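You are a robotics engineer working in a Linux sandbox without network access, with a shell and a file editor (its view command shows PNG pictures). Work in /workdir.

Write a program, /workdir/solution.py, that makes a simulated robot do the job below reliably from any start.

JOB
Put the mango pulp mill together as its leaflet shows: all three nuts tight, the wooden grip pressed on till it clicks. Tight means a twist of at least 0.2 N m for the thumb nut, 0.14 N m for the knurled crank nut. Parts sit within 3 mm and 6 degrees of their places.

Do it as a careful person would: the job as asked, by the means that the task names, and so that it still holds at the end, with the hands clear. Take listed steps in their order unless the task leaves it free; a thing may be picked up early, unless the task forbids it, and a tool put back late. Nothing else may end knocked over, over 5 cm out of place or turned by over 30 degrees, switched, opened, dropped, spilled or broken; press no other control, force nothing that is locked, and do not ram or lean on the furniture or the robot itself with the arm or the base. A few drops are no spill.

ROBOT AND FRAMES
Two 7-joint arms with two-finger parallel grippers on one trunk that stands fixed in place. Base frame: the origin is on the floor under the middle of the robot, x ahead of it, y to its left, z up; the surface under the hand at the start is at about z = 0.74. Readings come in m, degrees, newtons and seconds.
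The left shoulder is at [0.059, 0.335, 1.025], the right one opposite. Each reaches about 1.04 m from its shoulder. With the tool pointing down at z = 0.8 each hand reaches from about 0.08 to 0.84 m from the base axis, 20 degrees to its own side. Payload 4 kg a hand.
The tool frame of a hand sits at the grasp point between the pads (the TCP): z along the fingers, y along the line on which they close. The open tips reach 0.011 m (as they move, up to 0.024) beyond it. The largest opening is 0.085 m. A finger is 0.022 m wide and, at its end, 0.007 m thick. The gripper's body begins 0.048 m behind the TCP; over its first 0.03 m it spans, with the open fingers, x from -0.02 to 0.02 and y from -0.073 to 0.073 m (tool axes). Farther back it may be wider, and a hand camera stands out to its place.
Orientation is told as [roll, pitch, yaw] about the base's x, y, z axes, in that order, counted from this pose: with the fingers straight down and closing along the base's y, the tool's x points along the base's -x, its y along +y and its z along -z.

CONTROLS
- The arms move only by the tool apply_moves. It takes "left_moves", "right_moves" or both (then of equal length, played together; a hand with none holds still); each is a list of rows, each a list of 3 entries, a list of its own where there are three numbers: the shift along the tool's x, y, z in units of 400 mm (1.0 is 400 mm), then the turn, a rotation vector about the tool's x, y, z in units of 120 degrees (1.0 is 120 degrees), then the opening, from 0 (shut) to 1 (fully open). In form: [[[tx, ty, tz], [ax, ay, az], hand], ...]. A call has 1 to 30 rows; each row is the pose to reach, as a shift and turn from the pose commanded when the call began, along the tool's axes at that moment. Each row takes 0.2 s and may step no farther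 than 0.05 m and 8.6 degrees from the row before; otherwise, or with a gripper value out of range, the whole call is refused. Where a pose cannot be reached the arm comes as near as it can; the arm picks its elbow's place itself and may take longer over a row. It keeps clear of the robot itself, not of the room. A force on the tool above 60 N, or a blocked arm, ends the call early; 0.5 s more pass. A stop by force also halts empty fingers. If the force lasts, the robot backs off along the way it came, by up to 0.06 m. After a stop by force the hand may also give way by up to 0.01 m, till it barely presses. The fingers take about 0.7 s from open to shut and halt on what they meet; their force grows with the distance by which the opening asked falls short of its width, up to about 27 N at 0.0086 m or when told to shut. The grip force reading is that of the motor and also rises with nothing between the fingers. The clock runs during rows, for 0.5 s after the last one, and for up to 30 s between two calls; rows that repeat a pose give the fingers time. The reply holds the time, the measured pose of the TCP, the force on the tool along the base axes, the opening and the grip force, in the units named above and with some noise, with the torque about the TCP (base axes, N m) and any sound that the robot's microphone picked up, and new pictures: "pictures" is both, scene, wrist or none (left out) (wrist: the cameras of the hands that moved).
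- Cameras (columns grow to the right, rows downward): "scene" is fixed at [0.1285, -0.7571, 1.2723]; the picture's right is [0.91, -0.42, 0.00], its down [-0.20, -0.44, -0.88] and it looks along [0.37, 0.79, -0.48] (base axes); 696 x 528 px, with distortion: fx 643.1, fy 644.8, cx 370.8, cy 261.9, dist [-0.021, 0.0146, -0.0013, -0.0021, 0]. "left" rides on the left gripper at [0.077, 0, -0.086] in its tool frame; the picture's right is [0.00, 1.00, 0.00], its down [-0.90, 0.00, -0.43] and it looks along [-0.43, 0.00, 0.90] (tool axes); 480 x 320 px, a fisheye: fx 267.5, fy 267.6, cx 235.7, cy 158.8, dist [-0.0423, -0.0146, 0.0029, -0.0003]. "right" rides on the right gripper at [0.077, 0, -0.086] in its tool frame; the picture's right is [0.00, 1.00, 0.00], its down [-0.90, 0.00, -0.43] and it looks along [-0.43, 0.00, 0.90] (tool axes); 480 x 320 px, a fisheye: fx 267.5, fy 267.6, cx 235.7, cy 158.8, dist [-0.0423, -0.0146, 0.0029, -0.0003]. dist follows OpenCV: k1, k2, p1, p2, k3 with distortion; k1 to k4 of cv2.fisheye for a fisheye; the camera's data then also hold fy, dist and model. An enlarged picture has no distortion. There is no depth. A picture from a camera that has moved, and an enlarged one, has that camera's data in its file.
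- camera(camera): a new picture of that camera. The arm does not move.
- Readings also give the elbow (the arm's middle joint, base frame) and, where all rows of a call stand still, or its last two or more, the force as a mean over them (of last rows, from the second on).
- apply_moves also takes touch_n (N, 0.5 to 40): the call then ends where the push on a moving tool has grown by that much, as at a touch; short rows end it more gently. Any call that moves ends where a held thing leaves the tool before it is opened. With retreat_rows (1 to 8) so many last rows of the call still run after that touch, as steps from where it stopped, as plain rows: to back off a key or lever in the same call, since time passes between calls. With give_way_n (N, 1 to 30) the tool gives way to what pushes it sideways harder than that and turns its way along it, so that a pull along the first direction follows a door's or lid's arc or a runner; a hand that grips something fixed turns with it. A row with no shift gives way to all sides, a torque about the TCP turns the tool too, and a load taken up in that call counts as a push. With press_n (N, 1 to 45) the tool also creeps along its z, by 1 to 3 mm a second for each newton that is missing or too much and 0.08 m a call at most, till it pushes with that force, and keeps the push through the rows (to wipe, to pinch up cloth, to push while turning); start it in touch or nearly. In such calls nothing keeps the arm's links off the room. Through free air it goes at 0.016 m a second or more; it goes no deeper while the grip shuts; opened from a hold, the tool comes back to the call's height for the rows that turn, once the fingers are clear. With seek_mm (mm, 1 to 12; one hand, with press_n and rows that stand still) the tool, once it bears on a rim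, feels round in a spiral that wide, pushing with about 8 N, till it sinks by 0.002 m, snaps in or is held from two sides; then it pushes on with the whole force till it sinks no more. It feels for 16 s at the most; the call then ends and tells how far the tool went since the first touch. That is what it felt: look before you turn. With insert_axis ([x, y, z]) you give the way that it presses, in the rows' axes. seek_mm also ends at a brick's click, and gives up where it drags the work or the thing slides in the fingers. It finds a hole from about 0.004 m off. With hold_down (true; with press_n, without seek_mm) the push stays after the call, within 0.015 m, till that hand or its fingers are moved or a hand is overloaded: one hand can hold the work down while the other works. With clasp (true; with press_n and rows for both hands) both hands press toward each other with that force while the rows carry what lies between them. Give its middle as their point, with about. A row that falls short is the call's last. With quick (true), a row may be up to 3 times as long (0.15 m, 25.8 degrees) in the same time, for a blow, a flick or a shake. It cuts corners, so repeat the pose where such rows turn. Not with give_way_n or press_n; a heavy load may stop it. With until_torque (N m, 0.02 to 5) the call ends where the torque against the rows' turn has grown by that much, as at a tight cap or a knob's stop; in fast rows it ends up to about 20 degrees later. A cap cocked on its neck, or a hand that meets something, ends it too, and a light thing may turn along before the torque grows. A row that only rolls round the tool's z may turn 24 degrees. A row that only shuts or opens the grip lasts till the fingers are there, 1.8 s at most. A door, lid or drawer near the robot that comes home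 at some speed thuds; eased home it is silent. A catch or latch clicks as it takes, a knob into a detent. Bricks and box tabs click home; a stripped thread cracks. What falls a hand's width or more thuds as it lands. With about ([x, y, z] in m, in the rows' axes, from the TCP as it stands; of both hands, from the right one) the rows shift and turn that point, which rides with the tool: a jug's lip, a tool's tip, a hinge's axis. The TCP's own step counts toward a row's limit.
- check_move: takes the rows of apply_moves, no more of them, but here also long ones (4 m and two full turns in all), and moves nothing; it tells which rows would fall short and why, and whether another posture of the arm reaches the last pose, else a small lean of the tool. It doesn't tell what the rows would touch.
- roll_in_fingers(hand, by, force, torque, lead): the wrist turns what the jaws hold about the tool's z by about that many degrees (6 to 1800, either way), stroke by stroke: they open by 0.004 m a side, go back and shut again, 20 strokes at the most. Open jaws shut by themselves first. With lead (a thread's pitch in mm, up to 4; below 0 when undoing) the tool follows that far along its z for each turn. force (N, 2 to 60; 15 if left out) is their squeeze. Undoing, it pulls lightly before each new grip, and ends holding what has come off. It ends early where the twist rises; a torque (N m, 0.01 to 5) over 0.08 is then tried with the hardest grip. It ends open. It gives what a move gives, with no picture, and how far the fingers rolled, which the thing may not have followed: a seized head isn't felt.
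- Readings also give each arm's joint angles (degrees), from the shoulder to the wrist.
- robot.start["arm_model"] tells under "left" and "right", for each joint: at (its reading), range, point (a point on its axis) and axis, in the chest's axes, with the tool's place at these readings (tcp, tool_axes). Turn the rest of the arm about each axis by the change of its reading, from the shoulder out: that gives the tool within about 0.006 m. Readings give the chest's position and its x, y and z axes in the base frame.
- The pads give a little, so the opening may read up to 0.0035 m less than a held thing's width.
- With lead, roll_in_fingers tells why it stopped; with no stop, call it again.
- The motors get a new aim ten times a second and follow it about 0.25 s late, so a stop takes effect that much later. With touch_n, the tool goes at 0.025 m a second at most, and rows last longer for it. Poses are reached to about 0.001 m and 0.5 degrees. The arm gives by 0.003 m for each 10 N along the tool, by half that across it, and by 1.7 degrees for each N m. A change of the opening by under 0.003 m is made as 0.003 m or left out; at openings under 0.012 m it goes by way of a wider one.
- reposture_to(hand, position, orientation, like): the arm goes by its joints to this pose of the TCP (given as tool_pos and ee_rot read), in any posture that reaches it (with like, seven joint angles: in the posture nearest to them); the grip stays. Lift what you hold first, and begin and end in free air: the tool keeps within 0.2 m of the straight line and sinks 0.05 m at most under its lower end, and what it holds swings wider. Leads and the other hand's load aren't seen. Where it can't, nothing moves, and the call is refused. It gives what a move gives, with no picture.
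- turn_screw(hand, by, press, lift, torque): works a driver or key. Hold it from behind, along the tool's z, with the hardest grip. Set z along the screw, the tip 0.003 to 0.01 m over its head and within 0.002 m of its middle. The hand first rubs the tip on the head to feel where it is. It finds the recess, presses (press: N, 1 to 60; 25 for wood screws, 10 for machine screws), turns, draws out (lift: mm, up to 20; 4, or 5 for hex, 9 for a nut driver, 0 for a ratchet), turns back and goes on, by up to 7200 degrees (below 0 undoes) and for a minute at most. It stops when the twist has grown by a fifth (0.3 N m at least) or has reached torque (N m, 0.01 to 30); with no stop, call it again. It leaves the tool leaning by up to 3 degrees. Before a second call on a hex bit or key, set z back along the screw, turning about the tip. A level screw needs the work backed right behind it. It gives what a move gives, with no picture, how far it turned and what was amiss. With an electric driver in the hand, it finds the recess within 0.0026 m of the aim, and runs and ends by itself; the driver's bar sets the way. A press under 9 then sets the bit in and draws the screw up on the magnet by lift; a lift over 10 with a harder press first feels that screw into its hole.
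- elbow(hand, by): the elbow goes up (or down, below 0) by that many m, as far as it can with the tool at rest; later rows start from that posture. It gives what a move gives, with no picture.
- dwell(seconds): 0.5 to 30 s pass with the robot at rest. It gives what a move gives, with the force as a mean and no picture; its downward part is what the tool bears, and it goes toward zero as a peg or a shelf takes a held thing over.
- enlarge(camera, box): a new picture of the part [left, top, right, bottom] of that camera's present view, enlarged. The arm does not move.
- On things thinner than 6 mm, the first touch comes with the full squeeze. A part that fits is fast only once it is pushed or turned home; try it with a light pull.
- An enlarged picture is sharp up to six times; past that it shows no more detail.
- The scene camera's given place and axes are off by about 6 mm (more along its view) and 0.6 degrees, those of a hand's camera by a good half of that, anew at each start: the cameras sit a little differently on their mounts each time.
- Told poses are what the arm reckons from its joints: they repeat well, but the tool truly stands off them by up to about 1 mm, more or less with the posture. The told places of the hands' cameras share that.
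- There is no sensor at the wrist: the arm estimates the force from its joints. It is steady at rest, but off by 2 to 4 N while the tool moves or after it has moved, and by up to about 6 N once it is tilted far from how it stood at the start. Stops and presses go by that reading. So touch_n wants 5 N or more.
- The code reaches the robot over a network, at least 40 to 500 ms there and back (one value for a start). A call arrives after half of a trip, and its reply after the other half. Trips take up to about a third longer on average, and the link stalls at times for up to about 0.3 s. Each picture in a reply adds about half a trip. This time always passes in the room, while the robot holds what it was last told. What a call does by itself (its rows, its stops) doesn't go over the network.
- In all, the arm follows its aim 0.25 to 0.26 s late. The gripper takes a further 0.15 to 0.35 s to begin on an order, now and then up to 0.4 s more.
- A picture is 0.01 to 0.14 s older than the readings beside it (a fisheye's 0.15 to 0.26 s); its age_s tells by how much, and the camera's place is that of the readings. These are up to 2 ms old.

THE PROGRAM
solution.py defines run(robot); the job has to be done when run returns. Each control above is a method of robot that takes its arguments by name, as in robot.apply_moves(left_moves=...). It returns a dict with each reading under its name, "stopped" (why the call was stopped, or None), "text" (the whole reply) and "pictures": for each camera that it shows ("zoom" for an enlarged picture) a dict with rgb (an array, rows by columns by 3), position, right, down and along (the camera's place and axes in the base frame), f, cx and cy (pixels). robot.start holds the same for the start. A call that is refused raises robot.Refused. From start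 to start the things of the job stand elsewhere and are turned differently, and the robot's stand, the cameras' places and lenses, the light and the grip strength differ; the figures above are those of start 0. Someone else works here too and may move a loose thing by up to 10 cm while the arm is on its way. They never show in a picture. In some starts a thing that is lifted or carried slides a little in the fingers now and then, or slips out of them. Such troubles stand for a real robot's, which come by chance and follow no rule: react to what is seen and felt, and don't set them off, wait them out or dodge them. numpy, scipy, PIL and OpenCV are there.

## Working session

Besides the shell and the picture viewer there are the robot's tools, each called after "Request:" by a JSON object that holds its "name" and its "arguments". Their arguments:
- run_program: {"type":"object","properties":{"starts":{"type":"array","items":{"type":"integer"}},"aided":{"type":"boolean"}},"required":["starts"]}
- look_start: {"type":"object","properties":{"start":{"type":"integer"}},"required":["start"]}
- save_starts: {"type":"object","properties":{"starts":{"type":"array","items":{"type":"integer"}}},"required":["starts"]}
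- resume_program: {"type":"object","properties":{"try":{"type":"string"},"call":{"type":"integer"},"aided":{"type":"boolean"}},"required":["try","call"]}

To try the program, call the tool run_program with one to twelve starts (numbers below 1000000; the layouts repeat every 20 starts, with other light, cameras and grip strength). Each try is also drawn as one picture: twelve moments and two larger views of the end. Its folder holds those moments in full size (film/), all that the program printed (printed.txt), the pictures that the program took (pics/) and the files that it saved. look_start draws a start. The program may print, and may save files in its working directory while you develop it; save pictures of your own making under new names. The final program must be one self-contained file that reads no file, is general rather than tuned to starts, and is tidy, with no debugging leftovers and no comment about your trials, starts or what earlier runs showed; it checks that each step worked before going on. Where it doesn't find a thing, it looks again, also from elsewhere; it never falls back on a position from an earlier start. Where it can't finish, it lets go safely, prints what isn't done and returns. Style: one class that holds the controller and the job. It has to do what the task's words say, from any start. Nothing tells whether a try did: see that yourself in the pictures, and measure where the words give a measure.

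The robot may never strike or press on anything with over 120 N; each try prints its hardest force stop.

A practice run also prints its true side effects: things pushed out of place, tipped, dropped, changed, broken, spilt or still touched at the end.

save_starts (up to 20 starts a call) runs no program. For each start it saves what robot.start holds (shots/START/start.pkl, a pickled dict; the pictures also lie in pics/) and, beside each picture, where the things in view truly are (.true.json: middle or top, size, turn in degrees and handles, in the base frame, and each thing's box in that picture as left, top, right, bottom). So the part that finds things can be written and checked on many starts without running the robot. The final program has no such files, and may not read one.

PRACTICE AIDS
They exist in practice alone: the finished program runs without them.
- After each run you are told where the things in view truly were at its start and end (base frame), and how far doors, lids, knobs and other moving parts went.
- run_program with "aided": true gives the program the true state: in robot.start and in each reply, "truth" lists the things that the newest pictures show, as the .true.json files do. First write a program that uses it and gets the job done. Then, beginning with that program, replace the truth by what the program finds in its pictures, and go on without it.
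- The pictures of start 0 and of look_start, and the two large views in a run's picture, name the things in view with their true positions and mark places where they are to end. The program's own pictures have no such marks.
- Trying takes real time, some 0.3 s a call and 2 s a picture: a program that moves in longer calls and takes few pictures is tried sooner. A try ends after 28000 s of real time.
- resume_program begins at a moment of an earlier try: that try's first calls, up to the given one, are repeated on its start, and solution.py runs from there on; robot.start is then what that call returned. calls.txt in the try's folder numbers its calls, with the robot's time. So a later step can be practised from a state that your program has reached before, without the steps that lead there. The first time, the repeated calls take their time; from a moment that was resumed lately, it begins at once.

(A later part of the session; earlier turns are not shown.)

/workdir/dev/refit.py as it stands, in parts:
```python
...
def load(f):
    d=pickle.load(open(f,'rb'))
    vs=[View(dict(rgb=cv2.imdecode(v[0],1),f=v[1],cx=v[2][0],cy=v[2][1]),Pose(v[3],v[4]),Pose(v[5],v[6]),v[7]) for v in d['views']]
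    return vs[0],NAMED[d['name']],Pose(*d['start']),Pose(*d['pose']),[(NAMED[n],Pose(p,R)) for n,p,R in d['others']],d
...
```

```bash
cd /workdir; sed -n 268,350p src/d_job.py; cat dev/z1.py; cat dev/mock.py; cat dev/refit.py dev/ld.py; nproc; free -g
```

```text
        view = self.look_at(hand, part.solids, pose, 10)
        firm = fit_edges([view], part.solids, pose, [1.5, 1.5, 0.1, 0.3, 0.3, spin], pivot=pivot)
        slid = fit_edges([view], part.solids, pose, [3, 3, 4, 5, 5, spin], pivot=pivot, reaches=(5, 3, 1.6, 1.0, 0.6, 0.4))
        best = slid if slid.support > firm.support + 0.08 else firm
        if best.support > 0.3:
            self.held[hand] = (part, tool.inv() @ best.pose)

    # ---- Handling ----

    def roomy_yaw(self, part, pose, shunned):
        """The tool's yaw for a pick that leaves room between the hand and the things about the part."""
        side = SIDE[part.hand]
        if part.period >= 180:
            yaws = [pose.yaw, pose.yaw + 180]
            yaws.sort(key=lambda yaw: abs(wrap(yaw - side * 110)))
        else:
            yaws = [side * yaw for yaw in (35, 60, 85, 110, 135, 160, 185, 15)]
        yaws = [yaw for yaw in yaws if all(abs(wrap(yaw - bad)) > 30 for bad in shunned)] or yaws
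        about = outline_points(self.bodies() + [(other.solids, at) for other, at in self.loose], 1e5 * UP)
        return max(yaws, key=lambda yaw: min(12, clearance(part.grasp(pose, yaw), part.width + 20, about)))

    def take(self, part):
        """Picks the part up from wherever it stands now."""
        hand, shunned = part.hand, []
        above = (part.height - part.pinch[2] + 5) * UP
        for _ in range(6):
            if not any(other is part for other, _ in self.loose):
                self.survey(part)
            pose = self.loose.pop([other for other, _ in self.loose].index(part))[1]
            yaw = self.roomy_yaw(part, pose, shunned)
            self.opening[hand] = min(OPEN, part.width + 20)
            self.travel(hand, part.grasp(pose, yaw).shifted(above + 15 * UP))
            pose = self.inspect(hand, part, pose, 7)
            if pose is None:
                continue
            if part.period >= 180:
                yaw = pose.yaw + wrap(yaw - pose.yaw, 180)
            grasp = part.grasp(pose, yaw)
            self.settle(hand, grasp.shifted(above), 1.5)
            if self.move(hand, grasp, stride=4.5, touch_n=9) and self.tool(hand).p[2] > grasp.p[2] + 2:
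                shunned.append(yaw)
                continue
            self.settle(hand, grasp, 1.0)
            self.set_opening(hand, 0)
            if abs(self.width(hand) - part.width) < 3:
                self.taken_at[hand] = self.tool(hand)
                held = self.tool(hand).inv() @ pose
                self.held[hand] = (part, held.shifted([0, (grasp.inv() @ pose).p[1] - held.p[1], 0]))
                return
            self.set_opening(hand, min(OPEN, part.width + 20))
        raise Failed(f'the {part.name} could not be picked up')

    def tool_for(self, hand, target, yaw):
        """The tool's pose that brings the held part to target, as near to this yaw as the part's symmetry allows."""
        part, held = self.held[hand]
        spare = wrap(yaw - (target @ held.inv()).yaw)
        return target.nudged([0, 0, 0, 0, 0, spare - (wrap(spare, part.period) if part.period else 0)]) @ held.inv()

    def lower(self, hand, goal, slack):
        """Lowers the held part till it touches, and tells whether it got within slack of goal's height."""
        for feel in (False, False, True):
            if feel:
                self.play(hand, [self.tool(hand)] * 3, press_n=8, seek_mm=3)
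                goal = Pose([*self.tool(hand).p[:2], goal.p[2]], goal.R)
            self.move(hand, goal.shifted(-9 * UP), stride=1.3, touch_n=7)
            if self.tool(hand).p[2] < goal.p[2] + slack:
                return True
        return False

    def put(self, part, seat, yaw, hover, lead_in, slack=2.3, aim=None, aside=0.0):
        """Takes the part and sets it in its seat, still holding it.

        It is seen from hover above the seat, or aside of that, and lowered by touch from lead_in above it.
        aim looks at what the part goes on, and gives the true target for the expected one.
        """
        hand = part.hand
        self.take(part)
        for _ in range(4):
            goal = self.tool_for(hand, self.stand @ seat, yaw)
            self.travel(hand, goal.shifted(hover * UP).nudged([0, aside, 0, 0, 0, 0]))
            if not self.stand_stayed(hand):
                continue
            self.see_held(hand)
def spin(j,a,**k):
    T=j.tool(RIGHT); n=int(abs(a)/5)+1
    return j.play(RIGHT,[Pose(T.p,Pose.upright((0,0,0),a*min(1,(i+1)/n)).R@T.R) for i in range(n+2)],**k)
def centring(robot):
    j=load_state(robot,STATE); _N[0]=258; j.opening={LEFT:11,RIGHT:34}; rel(j,'start')
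    fork=j.tool(LEFT); axis=j.tool(RIGHT).p
    for trial,(back,fw,F) in enumerate([(100,14,7),(80,12,5)]):
        j.opening[RIGHT]=34
        j.settle(RIGHT,CRANK_NUT.grasp(Pose([*axis[:2],TABLE+CRANK_TOP]),-110),0.7); j.set_opening(RIGHT,0); rel(j,'gripped')
        for k in range(back//20): spin(j,20); rel(j,f'ccw {20*k+20}')
        spin(j,-fw/2); rel(j,'cw'); spin(j,-fw/2); rel(j,'cw')
        f=j.see_paddle(); log('SEEN paddle',f.yaw)
        j.move(LEFT,fork.shifted(-8*UP),stride=1.3,touch_n=F); rel(j,'pressed')
        if trial==0:
            for k in range(4): spin(j,-15); rel(j,'cw loaded')
        j.call('roll_in_fingers',hand=RIGHT,by=400,lead=1.0,torque=0.25); j.opening[RIGHT]=j.width(RIGHT); rel(j,'tight')
        j.move(LEFT,fork,stride=3,rest=2); rel(j,'released')
        f=j.see_paddle(); log('SEEN paddle',f.yaw)
        j.call('roll_in_fingers',hand=RIGHT,by=400,lead=1.0,torque=0.25); j.opening[RIGHT]=j.width(RIGHT); rel(j,'tight again')
def elbows(j):
    j.lookout(RIGHT,400,340)
    for (sx,sy),up in (((350,24),0),((350,24),1),((370,-42),1),((420,68),1),((520,-35),1)):
        log('FORK',sx,sy,up)
        heading=float(np.degrees(np.arccos(np.clip((400-sx)/368,-0.55,0.1))))
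        tips=np.array([sx,sy,TABLE])+polar(PIN_X-6,heading,CRANK_TOP+13.5+25)
        fork=Pose.tool(tips,heading+180,-75).nudged([0,0,-tip_reach(10),0,0,0]); out=polar(1,heading)
        raised,parked=Pose([*(fork.p+130*out)[:2],1060],fork.R),Pose.tool([400,340,LOOKOUT],heading+180)
        try:
            j.opening[LEFT]=30; j.move(LEFT,parked)
            for goal in (Pose.tool((parked.p+raised.p)/2,heading+180,-37),raised,fork.shifted(70*out+20*UP),fork.shifted(25*out),fork):
                j.move(LEFT,goal); log('   J',j.reading['left_joint angles'])
                if up: j.call('elbow',hand=LEFT,by=0.2); log('   J',j.reading['left_joint angles'])
                elif j.reading['left_elbow'][1]>0.62: break
            shot(j,f's_fork{sx}_{up}')
            j.move(LEFT,raised); j.move(LEFT,parked)
        except Exception as e: log('ERR',e); j.call('elbow',hand=LEFT,by=0.2); j.move(LEFT,parked)
def tilts(j):
    j.lookout(LEFT,400,340); j.opening[RIGHT]=22
    for yaw,pitch in ((-180,30),(-180,38),(-180,45),(-180,52),(0,-50),(0,-56),(0,-62)):
        T=Pose.tool([420,-420,TABLE],yaw,pitch).nudged([0,0,-tip_reach(22),0,0,0]); log('TILT',yaw,pitch,'cam',(T@j.mount[RIGHT]).p)
        try:
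            j.move(RIGHT,Pose.tool([420,-420,900],yaw)); j.move(RIGHT,T.shifted(70*UP),rest=2); j.move(RIGHT,T,stride=3,touch_n=7); log('  TIP HEIGHT',j.tool(RIGHT).p[2]-T.p[2]); shot(j,f's_tilt{pitch}',X=T([0,0,-50]),size=250); j.rise(RIGHT,70)
        except Exception as e: log('ERR',e)
NAMES={'cup':'pulp cup','hopper':'mill hopper','sieve':'sieve disc','paddle':'mill paddle','sleeve':'shaft sleeve','bridge':'mill bridge','thumb nut':'thumb nut','crank':'mill crank','crank nut':'knurled crank nut','grip':'crank grip'}
def drops(j,seed):
    rng=np.random.default_rng(seed); j.calibrate(RIGHT); j.calibrate(LEFT); j.find_stand(LEFT); j.lookout(LEFT,y=340)
    for n,part in enumerate([SLEEVE,THUMB_NUT,THUMB_NUT,CRANK_NUT,GRIP,CRANK,BRIDGE,PADDLE,SIEVE,CUP,HOPPER]):
        h=part.hand
        try:
            if part is PADDLE: j.lookout(RIGHT,y=340)
            j.take(part); T=j.tool(h); height=rng.uniform(50,110); pitch=rng.choice([0,25,45,-35]) if part.radius<35 or part is PADDLE else rng.choice([0,10])
            j.rise(h,height); j.move(h,Pose.tool(j.tool(h).p,T.yaw,pitch,j.reading[h+'_ee_rot'][0]+rng.uniform(-6,6)),rest=2); j.let_go(h,25); j.call('dwell',seconds=2)
            j.opening[h]=OPEN; j.move(h,Pose.tool([*T.p[:2],1000],SIDE[h]*15)); j.move(h,Pose.tool([T.p[0]+40,T.p[1],LOOKOUT],SIDE[h]*15),rest=3); v=j.view(h); keep(j,v,f'{n}_wide')
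            c=sorted([t for t in j.truth if t['name']==NAMES[part.name]],key=lambda t:np.linalg.norm(np.array(t['centre'][:2])*1e3-T.p[:2]))
            log('DROP',part.name,'h %.0f pitch %.0f'%(height,pitch),[(np.round(np.array(t['centre'])*1e3-[*T.p[:2],TABLE]).tolist(),t['yaw'],t['tilt']) for t in c])
            if c:
                P=np.array(c[0]['centre'])*1e3; ball=[box(*[s*max(part.radius,part.height/2)*1.1 for s in (-1,1)*3])]
                keep(j,j.look_at(h,ball,Pose(P),8),f'{n}_far')
                j.move(h,Pose.tool([P[0]+30,P[1],max(880,P[2]+110)],SIDE[h]*25),rest=3); keep(j,j.look_at(h,ball,Pose(P),8),f'{n}_near')
        except Exception as e: log('ERR',part.name,e)
def run(robot):
    if robot.start['clock']>5: return centring(robot)
    j=MillJob(robot); j.truth=robot.start['truth']; x=[t for t in j.truth if 'stand' in t['name']][0]['centre'][0]
    if x<0.355: elbows(j); tilts(j)
    else: drops(j,int(x*1000))
import sys,pickle,json,os
os.makedirs('/tmp/mock',exist_ok=True); os.chdir('/tmp/mock')
exec(open('/workdir/solution.py').read())
S=int(sys.argv[1]); st=pickle.load(open(f'/workdir/shots/{S}/start.pkl','rb'))
T=[t for c in('scene','left','right') for t in json.load(open(f'/workdir/shots/{S}/pics/000_{c}.true.json'))['things']]
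NM={'pulp mill stand':STAND,'pulp cup':CUP,'mill hopper':HOPPER,'sieve disc':SIEVE,'mill paddle':PADDLE,'shaft sleeve':SLEEVE,'mill bridge':BRIDGE,'mill crank':CRANK,'thumb nut':THUMB_NUT,'knurled crank nut':CRANK_NUT,'crank grip':GRIP}
W={}
for t in T:
    if t['name'] in NM: W[(t['name'],tuple(t['centre']))]=[NM[t['name']],Pose.upright((*(np.array(t['centre'][:2])*1e3),NM[t['name']].rest),t['yaw'])]
W=list(W.values())
class R:
    class Refused(Exception): pass
    start=st
    def __init__(s):
        s.P={h:Pose.tool(np.array(st[h+'_tool_pos'])*1e3) for h in SIDE}; s.w={h:85. for h in SIDE}; s.y={h:0. for h in SIDE}; s.t=0; s.roll=0; s.far=0
    def rep(s,**k):
        r=dict(stopped=None,text='',clock=s.t,pictures={})
        for h in SIDE:
            r.update({h+'_tool_pos':list(s.P[h].p/1e3),h+'_ee_rot':list(Rotation.from_matrix(s.P[h].R@FINGERS_DOWN).as_euler('xyz',degrees=True)),h+'_opening':s.w[h]/1e3,h+'_contact_force':[0,0,0],h+'_moment':[0,0,0],h+'_joint angles':[0]*6+[150-SIDE[h]*s.y[h]]})
        r.update(k); return r
    def apply_moves(s,pictures,**k):
        h=LEFT if 'left_moves' in k else RIGHT; rows=k[h+'_moves']; assert 1<=len(rows)<=30,len(rows); P0=s.P[h]; j=_JOB[0]; out={}
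        for t,a,w in rows:
            P=P0@Pose(np.array(t)*400,Rotation.from_rotvec(np.array(a)*120,degrees=True).as_matrix()); d=s.P[h].inv()@P
            assert np.linalg.norm(d.p)<=50 and np.degrees(Rotation.from_matrix(d.R).magnitude())<=8.6,(d.p,ps(d))
            if s.w[h]<12 and len(j.mounted)==0: [x.__setitem__(1,x[1].shifted(P.p-s.P[h].p)) for x in W if x[0] is STAND and not j.held[h]]
            s.y[h]+=wrap(P.yaw-s.P[h].yaw); s.P[h]=P; s.t+=.2
            reach=np.linalg.norm(P([0,0,-310])-[*SHOULDERS[h],1025])
            if reach>725 or reach<270: log('!!! REACH',h,reach,ps(P))
            if abs(150-SIDE[h]*s.y[h])>170: log('!!! J7',h,s.y[h])
        if 'touch_n' in k and j.held[h]: s.P[h]=s.P[h].shifted(9*UP*(s.P[h].p[2]<getattr(j,'gz',0))); out['stopped']='touch' if s.P[h].p[2]<getattr(j,'gz',0)+1 else None
        if k.get('press_n',0)>25: out['heard']='snap'
        s.w[h]=w*85 if w>0 else getattr(j,'wanted',STAND).width; s.t+=1
        return s.rep(**out)
    def enlarge(s,camera,box): s.t+=.5; return dict(pictures={'zoom':dict(rgb=np.random.randint(0,255,(480,480,3),np.uint8),f=300.,cx=240,cy=240)})
    def camera(s,camera): return dict(pictures={camera:st['pictures'][camera]})
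    def dwell(s,seconds): return s.rep()
    def roll_in_fingers(s,hand,by,lead,torque):
        s.roll+=900; s.t+=65; d=s.roll>2500; s.roll*=not d; s.P[hand]=Pose.tool(s.P[hand].p,29); s.y[hand]=-331+20
        return s.rep(**{'fingers rolled':900.,'stopped':'the twist rose' if d else None})
_tk=MillJob.take
def tk(s,part): s.wanted=part; _tk(s,part)
MillJob.take=tk
_lw=MillJob.lower
def lw(s,hand,goal,slack): s.gz=goal.p[2]; return _lw(s,hand,goal,slack)
MillJob.lower=lw
fit_mount=lambda p,m,o:Fit(m,1,1)
_spot=lambda v,part,*a:[p for q,p in W if q is part]
_f0=_fit; _ss=slide_search
def _fit(views,solids,pose,spread,others=(),**k):
    _f0(views,solids,pose,spread,others,reaches=(1,)); return Fit(pose,.9,99)
def slide_search(v,s,p,*a,**k): _ss(v,s,p,1,*a[1:2]); return p
edge_score=lambda v,s,p,o:-abs(wrap(p.yaw-_JOB[0].hy))
_sc=MillJob.see_crank
def sc(s,yaw,droop=0): s.hy=yaw; return _sc(s,yaw,droop)
MillJob.see_crank=sc
run(R())
import sys,pickle,glob
exec(open('/workdir/dev/ld.py').read())
NAMED={p.name:p.solids for p in [STAND]+PARTS}; NAMED['stud']=STUD_END
def load(f):
    d=pickle.load(open(f,'rb'))
    vs=[View(dict(rgb=cv2.imdecode(v[0],1),f=v[1],cx=v[2][0],cy=v[2][1]),Pose(v[3],v[4]),Pose(v[5],v[6]),v[7]) for v in d['views']]
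    return vs[0],NAMED[d['name']],Pose(*d['start']),Pose(*d['pose']),[(NAMED[n],Pose(p,R)) for n,p,R in d['others']],d
def wide(f):
    v=pickle.load(open(f.replace('.jpg','.pkl'),'rb'))
    return View(dict(rgb=cv2.imread(f)[:,:,::-1],f=v[0],cx=v[1][0],cy=v[1][1]),Pose(v[2],v[3]),Pose(v[4],v[5]),v[6]),v[7]
def ps(P):
    e=Rotation.from_matrix(P.R if P.R[2,2]>0 else P.R@FINGERS_DOWN).as_euler('xyz',degrees=True)
    return '(%.1f %.1f %.1f | %.1f %.1f %.1f)'%(*P.p,*e)
import sys,pickle
exec(open('/workdir/src/a_geom.py').read()); exec(open('/workdir/src/b_parts.py').read())
FC=np.load('/workdir/dev/fcal.npy')
def view0(f,ci=None):
    d=pickle.load(open(f,'rb')); C=np.array([d['right'],d['down'],d['along']]).T; u,_,v=np.linalg.svd(C)
    cal=FC[ci if ci is not None else {'left':0,'right':3}[d['hand']]]
    cam=Pose(np.array(d['position'])*1e3,u@v).nudged(np.r_[cal[:3]*1e3,np.degrees(cal[3:])])
    return View(d,cam,Pose(d['tool'][0]*1e3,d['tool'][1]),85)
def overlay(v,items,k=1,gam=.8,crop=None,others=()):
    im=cv2.resize((255*(v.rgb/255)**gam).astype(np.uint8),None,fx=k,fy=k,interpolation=cv2.INTER_CUBIC); allp=[]
    for n,(sol,pose) in enumerate(items):
        rows=visible_edges(sol,pose,v.camera.p,[v.gripper,*others,*[it for m,it in enumerate(items) if m!=n]])
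        for u in (v.project(pose(rows[:,:3]))+.5)*k-.5:
            cv2.circle(im,tuple(int(round(a*16)) for a in u),14,[(255,0,255),(0,255,255),(255,255,0)][n%3],-1,cv2.LINE_AA,4); allp.append(u)
    if crop:
        a=np.array(allp); lo=np.maximum(a.min(0)-crop,0).astype(int); hi=(a.max(0)+crop).astype(int); im=im[lo[1]:hi[1],lo[0]:hi[0]]
    return im
def tile(ims,cols,out):
    rows=[]
    for k in range(0,len(ims),cols):
        h=max(i.shape[0] for i in ims[k:k+cols])
        rows.append(np.hstack([np.pad(i,((0,h-i.shape[0]),(0,2),(0,0))) for i in ims[k:k+cols]]))
    w=max(r.shape[1] for r in rows); cv2.imwrite(out,np.vstack([np.pad(r,((0,2),(0,w-r.shape[1]),(0,0))) for r in rows])[:,:,::-1])
2
               total        used        free      shared  buff/cache   available
Mem:               3           0           3           0           0           3
Swap:              0           0           0
```

View /workdir/start0/pics/000_scene.png

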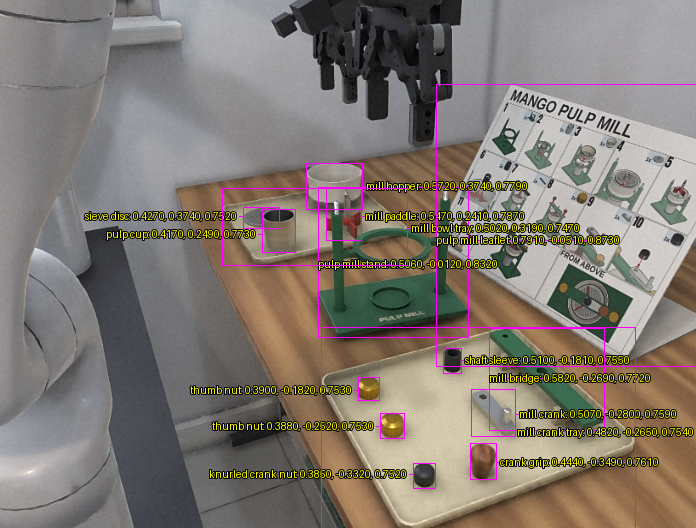

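```bash
cd /workdir; cat > /tmp/q.py <<'E'
import json,numpy as np,collections,glob
D=collections.defaultdict(list)
for S in range(20):
    T={}
    for c in('scene','left','right'):
        for t in json.load(open(f'shots/{S}/pics/000_{c}.true.json'))['things']: T[(t['name'],tuple(t['centre']))]=t
    for t in T.values():
        p=np.array(t['centre'])*1e3; D[t['name']].append((S,*p,np.hypot(p[0]-59,abs(p[1])-335),t.get('foot_top_z',[0,0])[1]*1e3,t['yaw'],*(np.array(t['size'])*1e3)))
for n,v in D.items():
    v=np.array(v); o=np.argsort(v[:,4])
    print(f'{n:22s} n{len(v)} x {v[:,1].min():.0f}..{v[:,1].max():.0f} y {v[:,2].min():.0f}..{v[:,2].max():.0f} top {v[:,5].max():.0f} size {v[0,7:].round()} near',[(int(v[i,0]),int(v[i,4])) for i in o[:3]],'far',[(int(v[i,0]),int(v[i,4])) for i in o[-2:]])
E
python3 /tmp/q.py; grep -h -B2 -A1 "slipped out" runs/017_start*/log.txt | cut -c1-260; for s in 1 2 3 4 7 8 9 10 13 16 18 19; do echo -n "$s: "; grep -c "" runs/017_start$s/log.txt; done; grep -h "j67" runs/018_start19/log.txt | head -3 | cut -c1-200
```

```text
pulp mill stand        n20 x 350..716 y -82..68 top 924 size [200. 120. 184.] near [(19, 425), (10, 427), (13, 447)] far [(3, 616), (7, 720)]
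pulp cup               n20 x 300..546 y 85..297 top 802 size [58. 58. 58.] near [(1, 245), (19, 286), (12, 301)] far [(4, 422), (7, 510)]
mill hopper            n20 x 456..708 y 208..423 top 814 size [110. 110.  70.] near [(19, 397), (10, 406), (1, 406)] far [(9, 553), (7, 650)]
sieve disc             n20 x 311..564 y 210..422 top 761 size [88. 88. 17.] near [(19, 253), (10, 262), (1, 266)] far [(9, 408), (7, 505)]
mill paddle            n20 x 430..676 y 76..291 top 830 size [62. 71. 86.] near [(1, 376), (19, 405), (10, 419)] far [(4, 537), (7, 639)]
shaft sleeve           n20 x 395..643 y -285..-123 top 767 size [22. 22. 23.] near [(13, 351), (10, 384), (1, 399)] far [(9, 516), (7, 593)]
mill bridge            n20 x 474..718 y -380..-204 top 776 size [190.  28.   8.] near [(13, 415), (19, 433), (10, 437)] far [(9, 583), (7, 659)]
mill crank             n20 x 400..643 y -384..-222 top 774 size [69. 24. 30.] near [(13, 341), (19, 357), (10, 361)] far [(9, 510), (7, 584)]
thumb nut              n40 x 275..523 y -342..-123 top 762 size [27. 27. 18.] near [(13, 221), (13, 234), (10, 247)] far [(7, 465), (7, 474)]
knurled crank nut      n20 x 276..523 y -422..-271 top 761 size [22. 22. 17.] near [(19, 226), (13, 231), (10, 239)] far [(9, 395), (7, 466)]
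crank grip             n20 x 333..583 y -445..-294 top 778 size [27. 27. 34.] near [(19, 277), (13, 293), (10, 301)] far [(3, 457), (7, 527)]
mill bowl tray         n20 x 386..635 y 154..368 top 754 size [250. 290.  14.] near [(1, 329), (19, 337), (10, 348)] far [(9, 482), (7, 582)]
mill crank tray        n20 x 374..618 y -366..-209 top 768 size [250. 290.  28.] near [(13, 315), (10, 338), (19, 342)] far [(9, 484), (7, 559)]
pulp mill leaflet      n16 x 668..847 y -118..103 top 1005 size [420. 193. 265.] near [(1, 651), (10, 711), (13, 716)] far [(3, 832), (2, 842)]
ripe mango bottle      n2 x 585..585 y -710..-710 top 888 size [ 54.  54. 148.] near [(16, 645), (17, 645)] far [(16, 645), (17, 645)]
  #92 t164 l apply  (431.4 86.1 986.8 | -0.3 -0.2 35.3) F [1.7, -0.3, -0.1] Mz -0.18 w 0.0 j7 87 heard: thud stopped in row 6 (left hand): the held thing left the tool; the commanded pose is now the measured one KEY 'thud'
  #93 t166 r dwell {'seconds': 0.8} (400.1 -289.9 1069.7 | 0.2 0.3 -15.1) F [-0.1, -0.6, 0.7] Mz 0.11 w 85.0 j7 160
!!! mount_paddle Lost the paddle slipped out of the hand
  TRUE pulp mill stand [0.428, -0.081, 0.832] yaw -169.0 tilt 0 [0.74, 0.924]
--
  #142 t295 r apply  (340.4 -217.2 924.3 | -0.0 -0.4 -35.0) F [0.4, 0.4, -1.9] Mz 0.2 w 0.0 j7 112 stopped in row 5 (right hand): the held thing left the tool; the commanded pose is now the measured one
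  #143 t297 r dwell {'seconds': 0.8} (340.7 -217.3 924.3 | -0.1 -0.3 -35.1) F [-0.1, 0.9, -1.8] Mz 0.06 w 0.0 j7 112
!!! mount_thumb_nut Lost the thumb nut slipped out of the hand
  TRUE pulp mill stand [0.383, 0.025, 0.832] yaw -95.0 tilt 0 [0.74, 0.924]
--
  #159 t290 r apply  (425.0 -280.9 913.0 | 0.0 -0.1 -35.2) F [2.4, -0.1, -2.3] Mz -0.11 w 0.0 j7 118 stopped in row 5 (right hand): the held thing left the tool; the commanded pose is now the measured one
  #160 t291 r dwell {'seconds': 0.8} (425.1 -280.9 913.0 | -0.1 0.0 -35.3) F [1.7, -0.1, -1.6] Mz -0.07 w 0.0 j7 118
!!! mount_thumb_nut Lost the thumb nut slipped out of the hand
  TRUE pulp mill stand [0.547, 0.014, 0.832] yaw 88.0 tilt 0 [0.74, 0.924]
1: 160
2: 656
3: 588
4: 584
7: 522
8: 491
9: 537
10: 599
13: 232
16: 574
18: 444
19: 577
  #1 t2 r apply  (399.6 -340.2 1069.7 | 0.1 -0.3 -15.2) F [2.5, 2.0, -0.4] Mz 0.14 w 85.3 j67 78 157 el 94 -390 1440
  #2 t8 l apply  (427.1 301.2 1055.2 | 0.1 0.0 -160.0) F [-1.5, -1.3, 1.2] Mz -0.02 w 29.6 j67 76 -24 el 123 330 1441
  #3 t11 l apply  (400.6 339.9 1070.3 | -0.1 0.1 -96.0) F [-1.2, -0.7, 1.0] Mz -0.14 w 29.6 j67 78 -82 el 94 332 1444
```

```bash
cd /workdir; grep -n "touch_n': 25" -B3 -A3 runs/017_start*/log.txt | cut -c1-220 | head -30; echo; grep -v "FIT" runs/019_start9/log.txt | cut -c1-230 | grep -E "REL|SEEN|roll" | head -60; for s in 20 25 26 34 37; do grep -o "el [-0-9]* [-0-9]* [-0-9]*" runs/018_start$s/log.txt | awk '{y=$3<0?-$3:$3; if(y>m){m=y;l=$0}} END{print l}'; done; grep -E "FORK|elbow|  J |ERR" runs/018_start19/log.txt | cut -c1-200 | head -50
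```

```text
runs/017_start2/log.txt-14-  #13 t22 r apply  (523.6 15.5 877.3 | -0.1 0.2 -89.9) F [0.2, -0.9, 0.4] Mz -0.02 w 26.1 j7 41
runs/017_start2/log.txt-15-  #14 t24 r apply {'touch_n': 9} (524.2 16.1 858.4 | 0.4 0.0 -90.4) F [0.7, 0.1, -0.4] Mz 0.11 w 26.1 j7 40
runs/017_start2/log.txt-16-  #15 t25 r apply  (524.7 15.8 858.3 | 0.2 -0.3 -90.2) F [3.5, -1.9, 0.0] Mz 0.26 w 10.9 j7 40
runs/017_start2/log.txt:17:  #16 t28 r apply {'touch_n': 25} (495.0 14.9 859.3 | 1.0 -0.2 -90.7) F [11.8, -1.6, -1.1] Mz -0.04 w 10.9 j7 37
runs/017_start2/log.txt-18-  #17 t30 r apply  (495.8 14.8 859.3 | 0.8 -0.2 -90.7) F [2.0, -0.2, -0.5] Mz -0.04 w 26.5 j7 37
runs/017_start2/log.txt-19-  #18 t32 r apply  (490.3 16.1 966.4 | 0.3 -0.2 -90.7) F [2.7, -1.7, -2.6] Mz -0.06 w 26.5 j7 40
runs/017_start2/log.txt-20-  #19 t36 r apply  (401.3 -289.9 1070.2 | 0.2 0.2 -14.8) F [1.2, -1.1, -0.8] Mz -0.06 w 26.5 j7 141
--
runs/017_start7/log.txt-14-  #13 t24 r apply  (664.6 -49.0 877.2 | 0.1 0.3 -79.8) F [0.5, 1.1, 1.5] Mz -0.1 w 26.0 j7 67
runs/017_start7/log.txt-15-  #14 t26 r apply {'touch_n': 9} (664.0 -49.3 858.1 | 0.0 -0.5 -79.8) F [0.6, 0.2, 1.5] Mz 0.03 w 26.0 j7 66
runs/017_start7/log.txt-16-  #15 t27 r apply  (665.9 -48.7 860.0 | 0.3 -0.4 -79.4) F [4.6, 1.8, 1.3] Mz 0.19 w 10.9 j7 66
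runs/017_start7/log.txt:17:  #16 t33 r apply {'touch_n': 25} (571.4 -50.3 862.4 | 1.2 -0.5 -80.2) F [12.1, 0.1, 2.2] Mz -0.14 w 10.4 j7 57
runs/017_start7/log.txt:18:  #17 t36 r apply {'touch_n': 25} (538.0 -51.5 862.2 | 0.9 -0.4 -80.2) F [12.8, -4.2, 3.2] Mz -0.33 w 11.2 j7 54
runs/017_start7/log.txt-19-  #18 t38 r apply  (543.0 -50.4 863.9 | 1.7 -0.5 -80.1) F [0.7, 1.2, 0.5] Mz -0.2 w 26.5 j7 54
runs/017_start7/log.txt-20-  #19 t40 r apply  (533.2 -46.2 961.0 | -0.9 -0.5 -79.0) F [1.8, 0.3, 0.0] Mz -0.04 w 26.5 j7 58
runs/017_start7/log.txt-21-  #20 t44 r apply  (400.7 -290.9 1069.4 | 0.3 0.3 -14.9) F [1.0, -0.2, 1.2] Mz -0.15 w 26.5 j7 147
--
runs/017_start9/log.txt-14-  #13 t22 r apply  (497.5 18.7 876.4 | 0.5 0.0 -100.0) F [0.1, -0.7, 0.3] Mz 0.03 w 26.3 j7 37
runs/017_start9/log.txt-15-  #14 t24 r apply {'touch_n': 9} (498.8 18.4 859.5 | -0.2 -0.2 -100.0) F [-0.1, 0.9, 0.8] Mz 0.03 w 26.3 j7 37
runs/017_start9/log.txt-16-  #15 t25 r apply  (499.9 18.2 859.3 | 0.0 -0.2 -100.2) F [2.7, 1.3, 0.4] Mz -0.23 w 10.1 j7 37
runs/017_start9/log.txt:17:  #16 t28 r apply {'touch_n': 25} (468.9 17.8 859.3 | 0.4 -0.1 -100.1) F [8.3, 0.4, 0.0] Mz 0.09 w 10.1 j7 34
runs/017_start9/log.txt-18-  #17 t30 r apply  (468.3 17.6 859.2 | 0.4 -0.1 -100.1) F [0.2, -0.3, -0.2] Mz 0.0 w 25.6 j7 34
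runs/017_start9/log.txt-19-  #18 t31 r apply  (465.0 18.2 967.7 | -0.2 -0.1 -99.6) F [1.5, 0.3, -0.6] Mz -0.08 w 25.9 j7 36
runs/017_start9/log.txt-20-  #19 t35 r apply  (398.9 -289.6 1069.7 | 0.2 -0.1 -15.4) F [-0.7, 1.0, 1.1] Mz -0.07 w 25.6 j7 153

REL start stand 51.0 crank 107.0 paddle -25.0 nut -173.0 sieve -29.0 crank-paddle 12.0 nut-paddle -148.0
REL gripped stand 51.0 crank 108.0 paddle -23.0 nut -171.0 sieve -29.0 crank-paddle 11.0 nut-paddle -148.0
REL ccw 20 stand 51.0 crank 116.0 paddle -16.0 nut -157.0 sieve -29.0 crank-paddle 12.0 nut-paddle -141.0
REL ccw 40 stand 51.0 crank 113.0 paddle -18.0 nut -137.0 sieve -29.0 crank-paddle 11.0 nut-paddle -119.0
REL ccw 60 stand 51.0 crank 110.0 paddle -21.0 nut -117.0 sieve -29.0 crank-paddle 11.0 nut-paddle -96.0
REL ccw 80 stand 51.0 crank 108.0 paddle -21.0 nut -97.0 sieve -30.0 crank-paddle 9.0 nut-paddle -76.0
REL ccw 100 stand 51.0 crank 108.0 paddle -20.0 nut -77.0 sieve -30.0 crank-paddle 8.0 nut-paddle -57.0
REL cw stand 51.0 crank 108.0 paddle -20.0 nut -84.0 sieve -30.0 crank-paddle 8.0 nut-paddle -64.0
REL cw stand 51.0 crank 108.0 paddle -21.0 nut -91.0 sieve -30.0 crank-paddle 9.0 nut-paddle -70.0
SEEN paddle 98.92
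REL pressed stand 51.0 crank 108.0 paddle -21.0 nut -91.0 sieve -30.0 crank-paddle 9.0 nut-paddle -70.0
REL cw loaded stand 51.0 crank 106.0 paddle -22.0 nut -106.0 sieve -30.0 crank-paddle 8.0 nut-paddle -84.0
REL cw loaded stand 51.0 crank 105.0 paddle -25.0 nut -121.0 sieve -30.0 crank-paddle 10.0 nut-paddle -96.0
REL cw loaded stand 51.0 crank 102.0 paddle -28.0 nut -134.0 sieve -30.0 crank-paddle 10.0 nut-paddle -106.0
REL cw loaded stand 51.0 crank 101.0 paddle -30.0 nut -139.0 sieve -30.0 crank-paddle 11.0 nut-paddle -109.0
  #288 t1070 r roll_ {'by': 400, 'lead': 1.0, 'torque': 0.25} (517.1 10.6 958.3 | 0.3 0.0 -130.2) F [0.4, 0.9, -1.3] Mz -0.05 w 32.8 j67 75 8 el 295 -197 1348 fingers rolled: 288.0 strokes: 4 stopped: the twist at the wrist rose t
REL tight stand 51.0 crank 106.0 paddle -26.0 nut -179.0 sieve -29.0 crank-paddle 12.0 nut-paddle -153.0
REL released stand 51.0 crank 107.0 paddle -24.0 nut -178.0 sieve -29.0 crank-paddle 11.0 nut-paddle -154.0
SEEN paddle 108.92
  #293 t1085 r roll_ {'by': 400, 'lead': 1.0, 'torque': 0.25} (517.1 10.2 958.2 | 0.4 0.0 -142.0) F [0.1, -0.6, -0.8] Mz -0.03 w 32.8 j67 75 -3 el 290 -192 1349 fingers rolled: 2.0 strokes: 2 stopped: the twist at the wrist rose t
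REL tight again stand 51.0 crank 107.0 paddle -24.0 nut 172.0 sieve -29.0 crank-paddle 11.0 nut-paddle -164.0
REL gripped stand 51.0 crank 108.0 paddle -24.0 nut 172.0 sieve -29.0 crank-paddle 12.0 nut-paddle -164.0
REL ccw 20 stand 51.0 crank 117.0 paddle -14.0 nut -168.0 sieve -29.0 crank-paddle 11.0 nut-paddle -154.0
REL ccw 40 stand 51.0 crank 115.0 paddle -17.0 nut -148.0 sieve -29.0 crank-paddle 12.0 nut-paddle -131.0
REL ccw 60 stand 51.0 crank 110.0 paddle -21.0 nut -128.0 sieve -29.0 crank-paddle 11.0 nut-paddle -107.0
REL ccw 80 stand 51.0 crank 111.0 paddle -20.0 nut -108.0 sieve -29.0 crank-paddle 11.0 nut-paddle -88.0
REL cw stand 51.0 crank 106.0 paddle -25.0 nut -113.0 sieve -29.0 crank-paddle 11.0 nut-paddle -88.0
REL cw stand 51.0 crank 105.0 paddle -26.0 nut -116.0 sieve -29.0 crank-paddle 11.0 nut-paddle -90.0
SEEN paddle 93.65
REL pressed stand 51.0 crank 106.0 paddle -25.0 nut -116.0 sieve -29.0 crank-paddle 11.0 nut-paddle -91.0
  #313 t1118 r roll_ {'by': 400, 'lead': 1.0, 'torque': 0.25} (517.3 9.4 956.7 | 0.0 0.4 -63.2) F [1.6, -0.2, -0.4] Mz 0.05 w 32.0 j67 76 68 el 321 -227 1338 fingers rolled: 11.0 strokes: 2 stopped: the twist at the wrist rose to 
REL tight stand 51.0 crank 107.0 paddle -24.0 nut -127.0 sieve -29.0 crank-paddle 11.0 nut-paddle -103.0
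REL released stand 51.0 crank 107.0 paddle -24.0 nut -127.0 sieve -29.0 crank-paddle 11.0 nut-paddle -103.0
SEEN paddle 97.15
  #318 t1138 r roll_ {'by': 400, 'lead': 1.0, 'torque': 0.25} (517.3 8.6 956.6 | 0.3 0.4 -68.9) F [0.8, 1.5, 0.2] Mz -0.01 w 32.0 j67 75 63 el 317 -225 1341 fingers rolled: 54.0 strokes: 2 stopped: the twist at the wrist rose to t
REL tight again stand 51.0 crank 107.0 paddle -24.0 nut -178.0 sieve -29.0 crank-paddle 11.0 nut-paddle -154.0
el 295 -599 1248
el 172 -632 1295
el 320 -584 1237
el 347 -469 1299
el 216 -633 1272
FORK 350 24 0
   J [-9.7, 10.9, 14.5, 102.9, -34.2, 87.9, -52.0]
   J [-21.3, 28.8, 11.0, 115.5, -54.1, 100.9, -25.9]
   J [-15.6, 35.6, 7.7, 123.7, -60.9, 89.0, -16.5]
   J [-10.8, 37.7, 5.0, 127.2, -67.3, 83.5, -13.4]
   J [-7.0, 37.3, 4.6, 128.5, -71.2, 82.0, -13.0]
FORK 350 24 1
   J [-9.5, 10.7, 14.9, 103.1, -34.3, 87.7, -51.8]
  #14 t28 l elbow {'by': 0.2} (385.0 281.2 1065.2 | 0.4 -36.9 -95.8) F [-0.1, -1.2, 1.1] Mz -0.09 w 29.6 j67 88 -52 el 138 349 1438 left hand out of reach, approached as far as the arm can: row 1
   J [-9.5, 10.7, 14.9, 103.1, -34.2, 87.7, -51.8]
   J [-20.9, 29.0, 11.2, 115.2, -54.3, 101.3, -26.3]
  #16 t31 l elbow {'by': 0.2} (370.1 220.7 1060.4 | -1.2 -75.1 -94.7) F [0.1, -0.8, -0.1] Mz -0.2 w 29.6 j67 101 -26 el 249 408 1392 left hand out of reach, approached as far as the arm can: row 1
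   J [-20.8, 29.0, 11.2, 115.1, -54.3, 101.2, -26.4]
   J [-15.4, 35.6, 8.1, 123.9, -61.0, 89.1, -16.3]
  #18 t33 l elbow {'by': 0.2} (363.7 161.5 993.4 | 0.0 -74.9 -95.5) F [2.6, -1.3, 2.2] Mz -0.57 w 29.6 j67 89 -16 el 294 400 1367 left hand out of reach, approached as far as the arm can: row 1
   J [-15.4, 35.4, 8.1, 123.9, -61.0, 89.0, -16.4]
   J [-9.7, 37.8, 6.5, 127.0, -67.2, 84.4, -13.0]
  #20 t35 l elbow {'by': 0.2} (359.1 117.2 974.6 | 0.1 -75.0 -96.2) F [-0.3, -1.1, 0.6] Mz -0.25 w 29.6 j67 84 -13 el 313 379 1357 left hand out of reach, approached as far as the arm can: row 1
   J [-9.7, 37.7, 6.5, 127.0, -67.3, 84.4, -13.0]
   J [-6.7, 37.4, 4.9, 128.8, -71.6, 82.0, -12.6]
  #22 t37 l elbow {'by': 0.2} (357.1 91.3 973.6 | 0.1 -75.0 -95.6) F [1.1, -1.3, 0.8] Mz -0.48 w 29.6 j67 82 -13 el 314 366 1359 left hand out of reach, approached as far as the arm can: row 1
   J [-6.8, 37.4, 4.9, 128.8, -71.6, 82.0, -12.6]
FORK 370 -42 1
   J [-5.8, 10.3, 13.0, 103.6, -35.9, 84.6, -57.4]
  #28 t46 l elbow {'by': 0.2} (393.5 247.7 1065.4 | -0.2 -36.9 -94.3) F [1.0, -1.0, -0.2] Mz -0.31 w 29.6 j67 85 -58 el 135 343 1439 left hand out of reach, approached as far as the arm can: row 1
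   J [-5.7, 10.2, 13.0, 103.6, -35.8, 84.6, -57.5]
   J [-14.0, 27.3, 7.6, 118.2, -62.7, 93.9, -29.6]
  #30 t49 l elbow {'by': 0.2} (386.6 155.8 1059.8 | -0.6 -75.2 -94.2) F [2.0, -1.1, 0.9] Mz -0.44 w 29.6 j67 94 -30 el 248 382 1398 left hand out of reach, approached as far as the arm can: row 1
   J [-14.0, 27.5, 7.5, 118.1, -62.7, 94.0, -29.6]
   J [-7.7, 35.1, 3.9, 125.0, -71.5, 83.1, -18.7]
  #32 t51 l elbow {'by': 0.2} (381.3 95.4 994.5 | 0.9 -75.0 -95.2) F [1.3, -0.8, 0.9] Mz -0.41 w 29.6 j67 83 -19 el 298 368 1370 left hand out of reach, approached as far as the arm can: row 1
   J [-7.7, 34.9, 3.9, 125.0, -71.4, 83.1, -18.7]
   J [-1.5, 38.0, 2.4, 126.7, -78.5, 79.0, -15.3]
  #34 t53 l elbow {'by': 0.2} (377.4 51.0 972.8 | -0.2 -74.9 -94.6) F [-0.2, 0.0, 1.5] Mz -0.18 w 29.6 j67 79 -15 el 319 342 1356 left hand out of reach, approached as far as the arm can: row 1
   J [-1.6, 38.0, 2.4, 126.7, -78.5, 79.1, -15.3]
   J [1.5, 37.6, 0.7, 126.9, -82.2, 77.0, -15.9]
  #36 t56 l elbow {'by': 0.2} (375.9 26.2 974.5 | -0.2 -75.0 -94.6) F [1.6, -2.3, 1.0] Mz -0.51 w 29.6 j67 77 -16 el 317 329 1358 left hand out of reach, approached as far as the arm can: row 1
   J [1.4, 37.7, 0.8, 126.9, -82.2, 77.0, -15.8]
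FORK 420 68 1
   J [-11.3, 11.2, 17.3, 102.7, -36.4, 86.0, -55.8]
  #42 t65 l elbow {'by': 0.2} (405.2 302.9 1065.1 | -0.3 -37.1 -86.3) F [0.1, -1.3, 1.2] Mz -0.07 w 29.6 j67 86 -56 el 141 352 1437 left hand out of reach, approached as far as the arm can: row 1
   J [-11.3, 11.2, 17.3, 102.7, -36.4, 86.0, -55.8]
   J [-25.5, 30.6, 13.6, 111.5, -57.1, 102.2, -28.3]
  #44 t68 l elbow {'by': 0.2} (409.0 266.2 1060.7 | -0.4 -74.7 -86.8) F [1.3, 0.3, 0.7] Mz -0.48 w 29.6 j67 102 -28 el 252 427 1386 left hand out of reach, approached as far as the arm can: row 1
   J [-25.4, 30.5, 13.6, 111.4, -57.1, 102.2, -28.4]
   J [-19.2, 37.2, 11.5, 119.9, -64.0, 91.7, -18.0]
  #46 t70 l elbow {'by': 0.2} (412.4 205.5 993.6 | 0.8 -75.1 -87.6) F [0.4, -1.3, -0.5] Mz -0.16 w 29.6 j67 92 -18 el 298 419 1360 left hand out of reach, approached as far as the arm can: row 1
   J [-19.2, 37.0, 11.6, 119.9, -64.0, 91.6, -18.1]
   J [-14.6, 39.0, 9.0, 123.3, -70.0, 86.4, -15.2]
  #48 t72 l elbow {'by': 0.2} (415.3 160.9 974.1 | 0.8 -75.1 -87.6) F [1.0, -1.8, 1.9] Mz -0.29 w 29.6 j67 86 -15 el 315 402 1351 left hand out of reach, approached as far as the arm can: row 1
```

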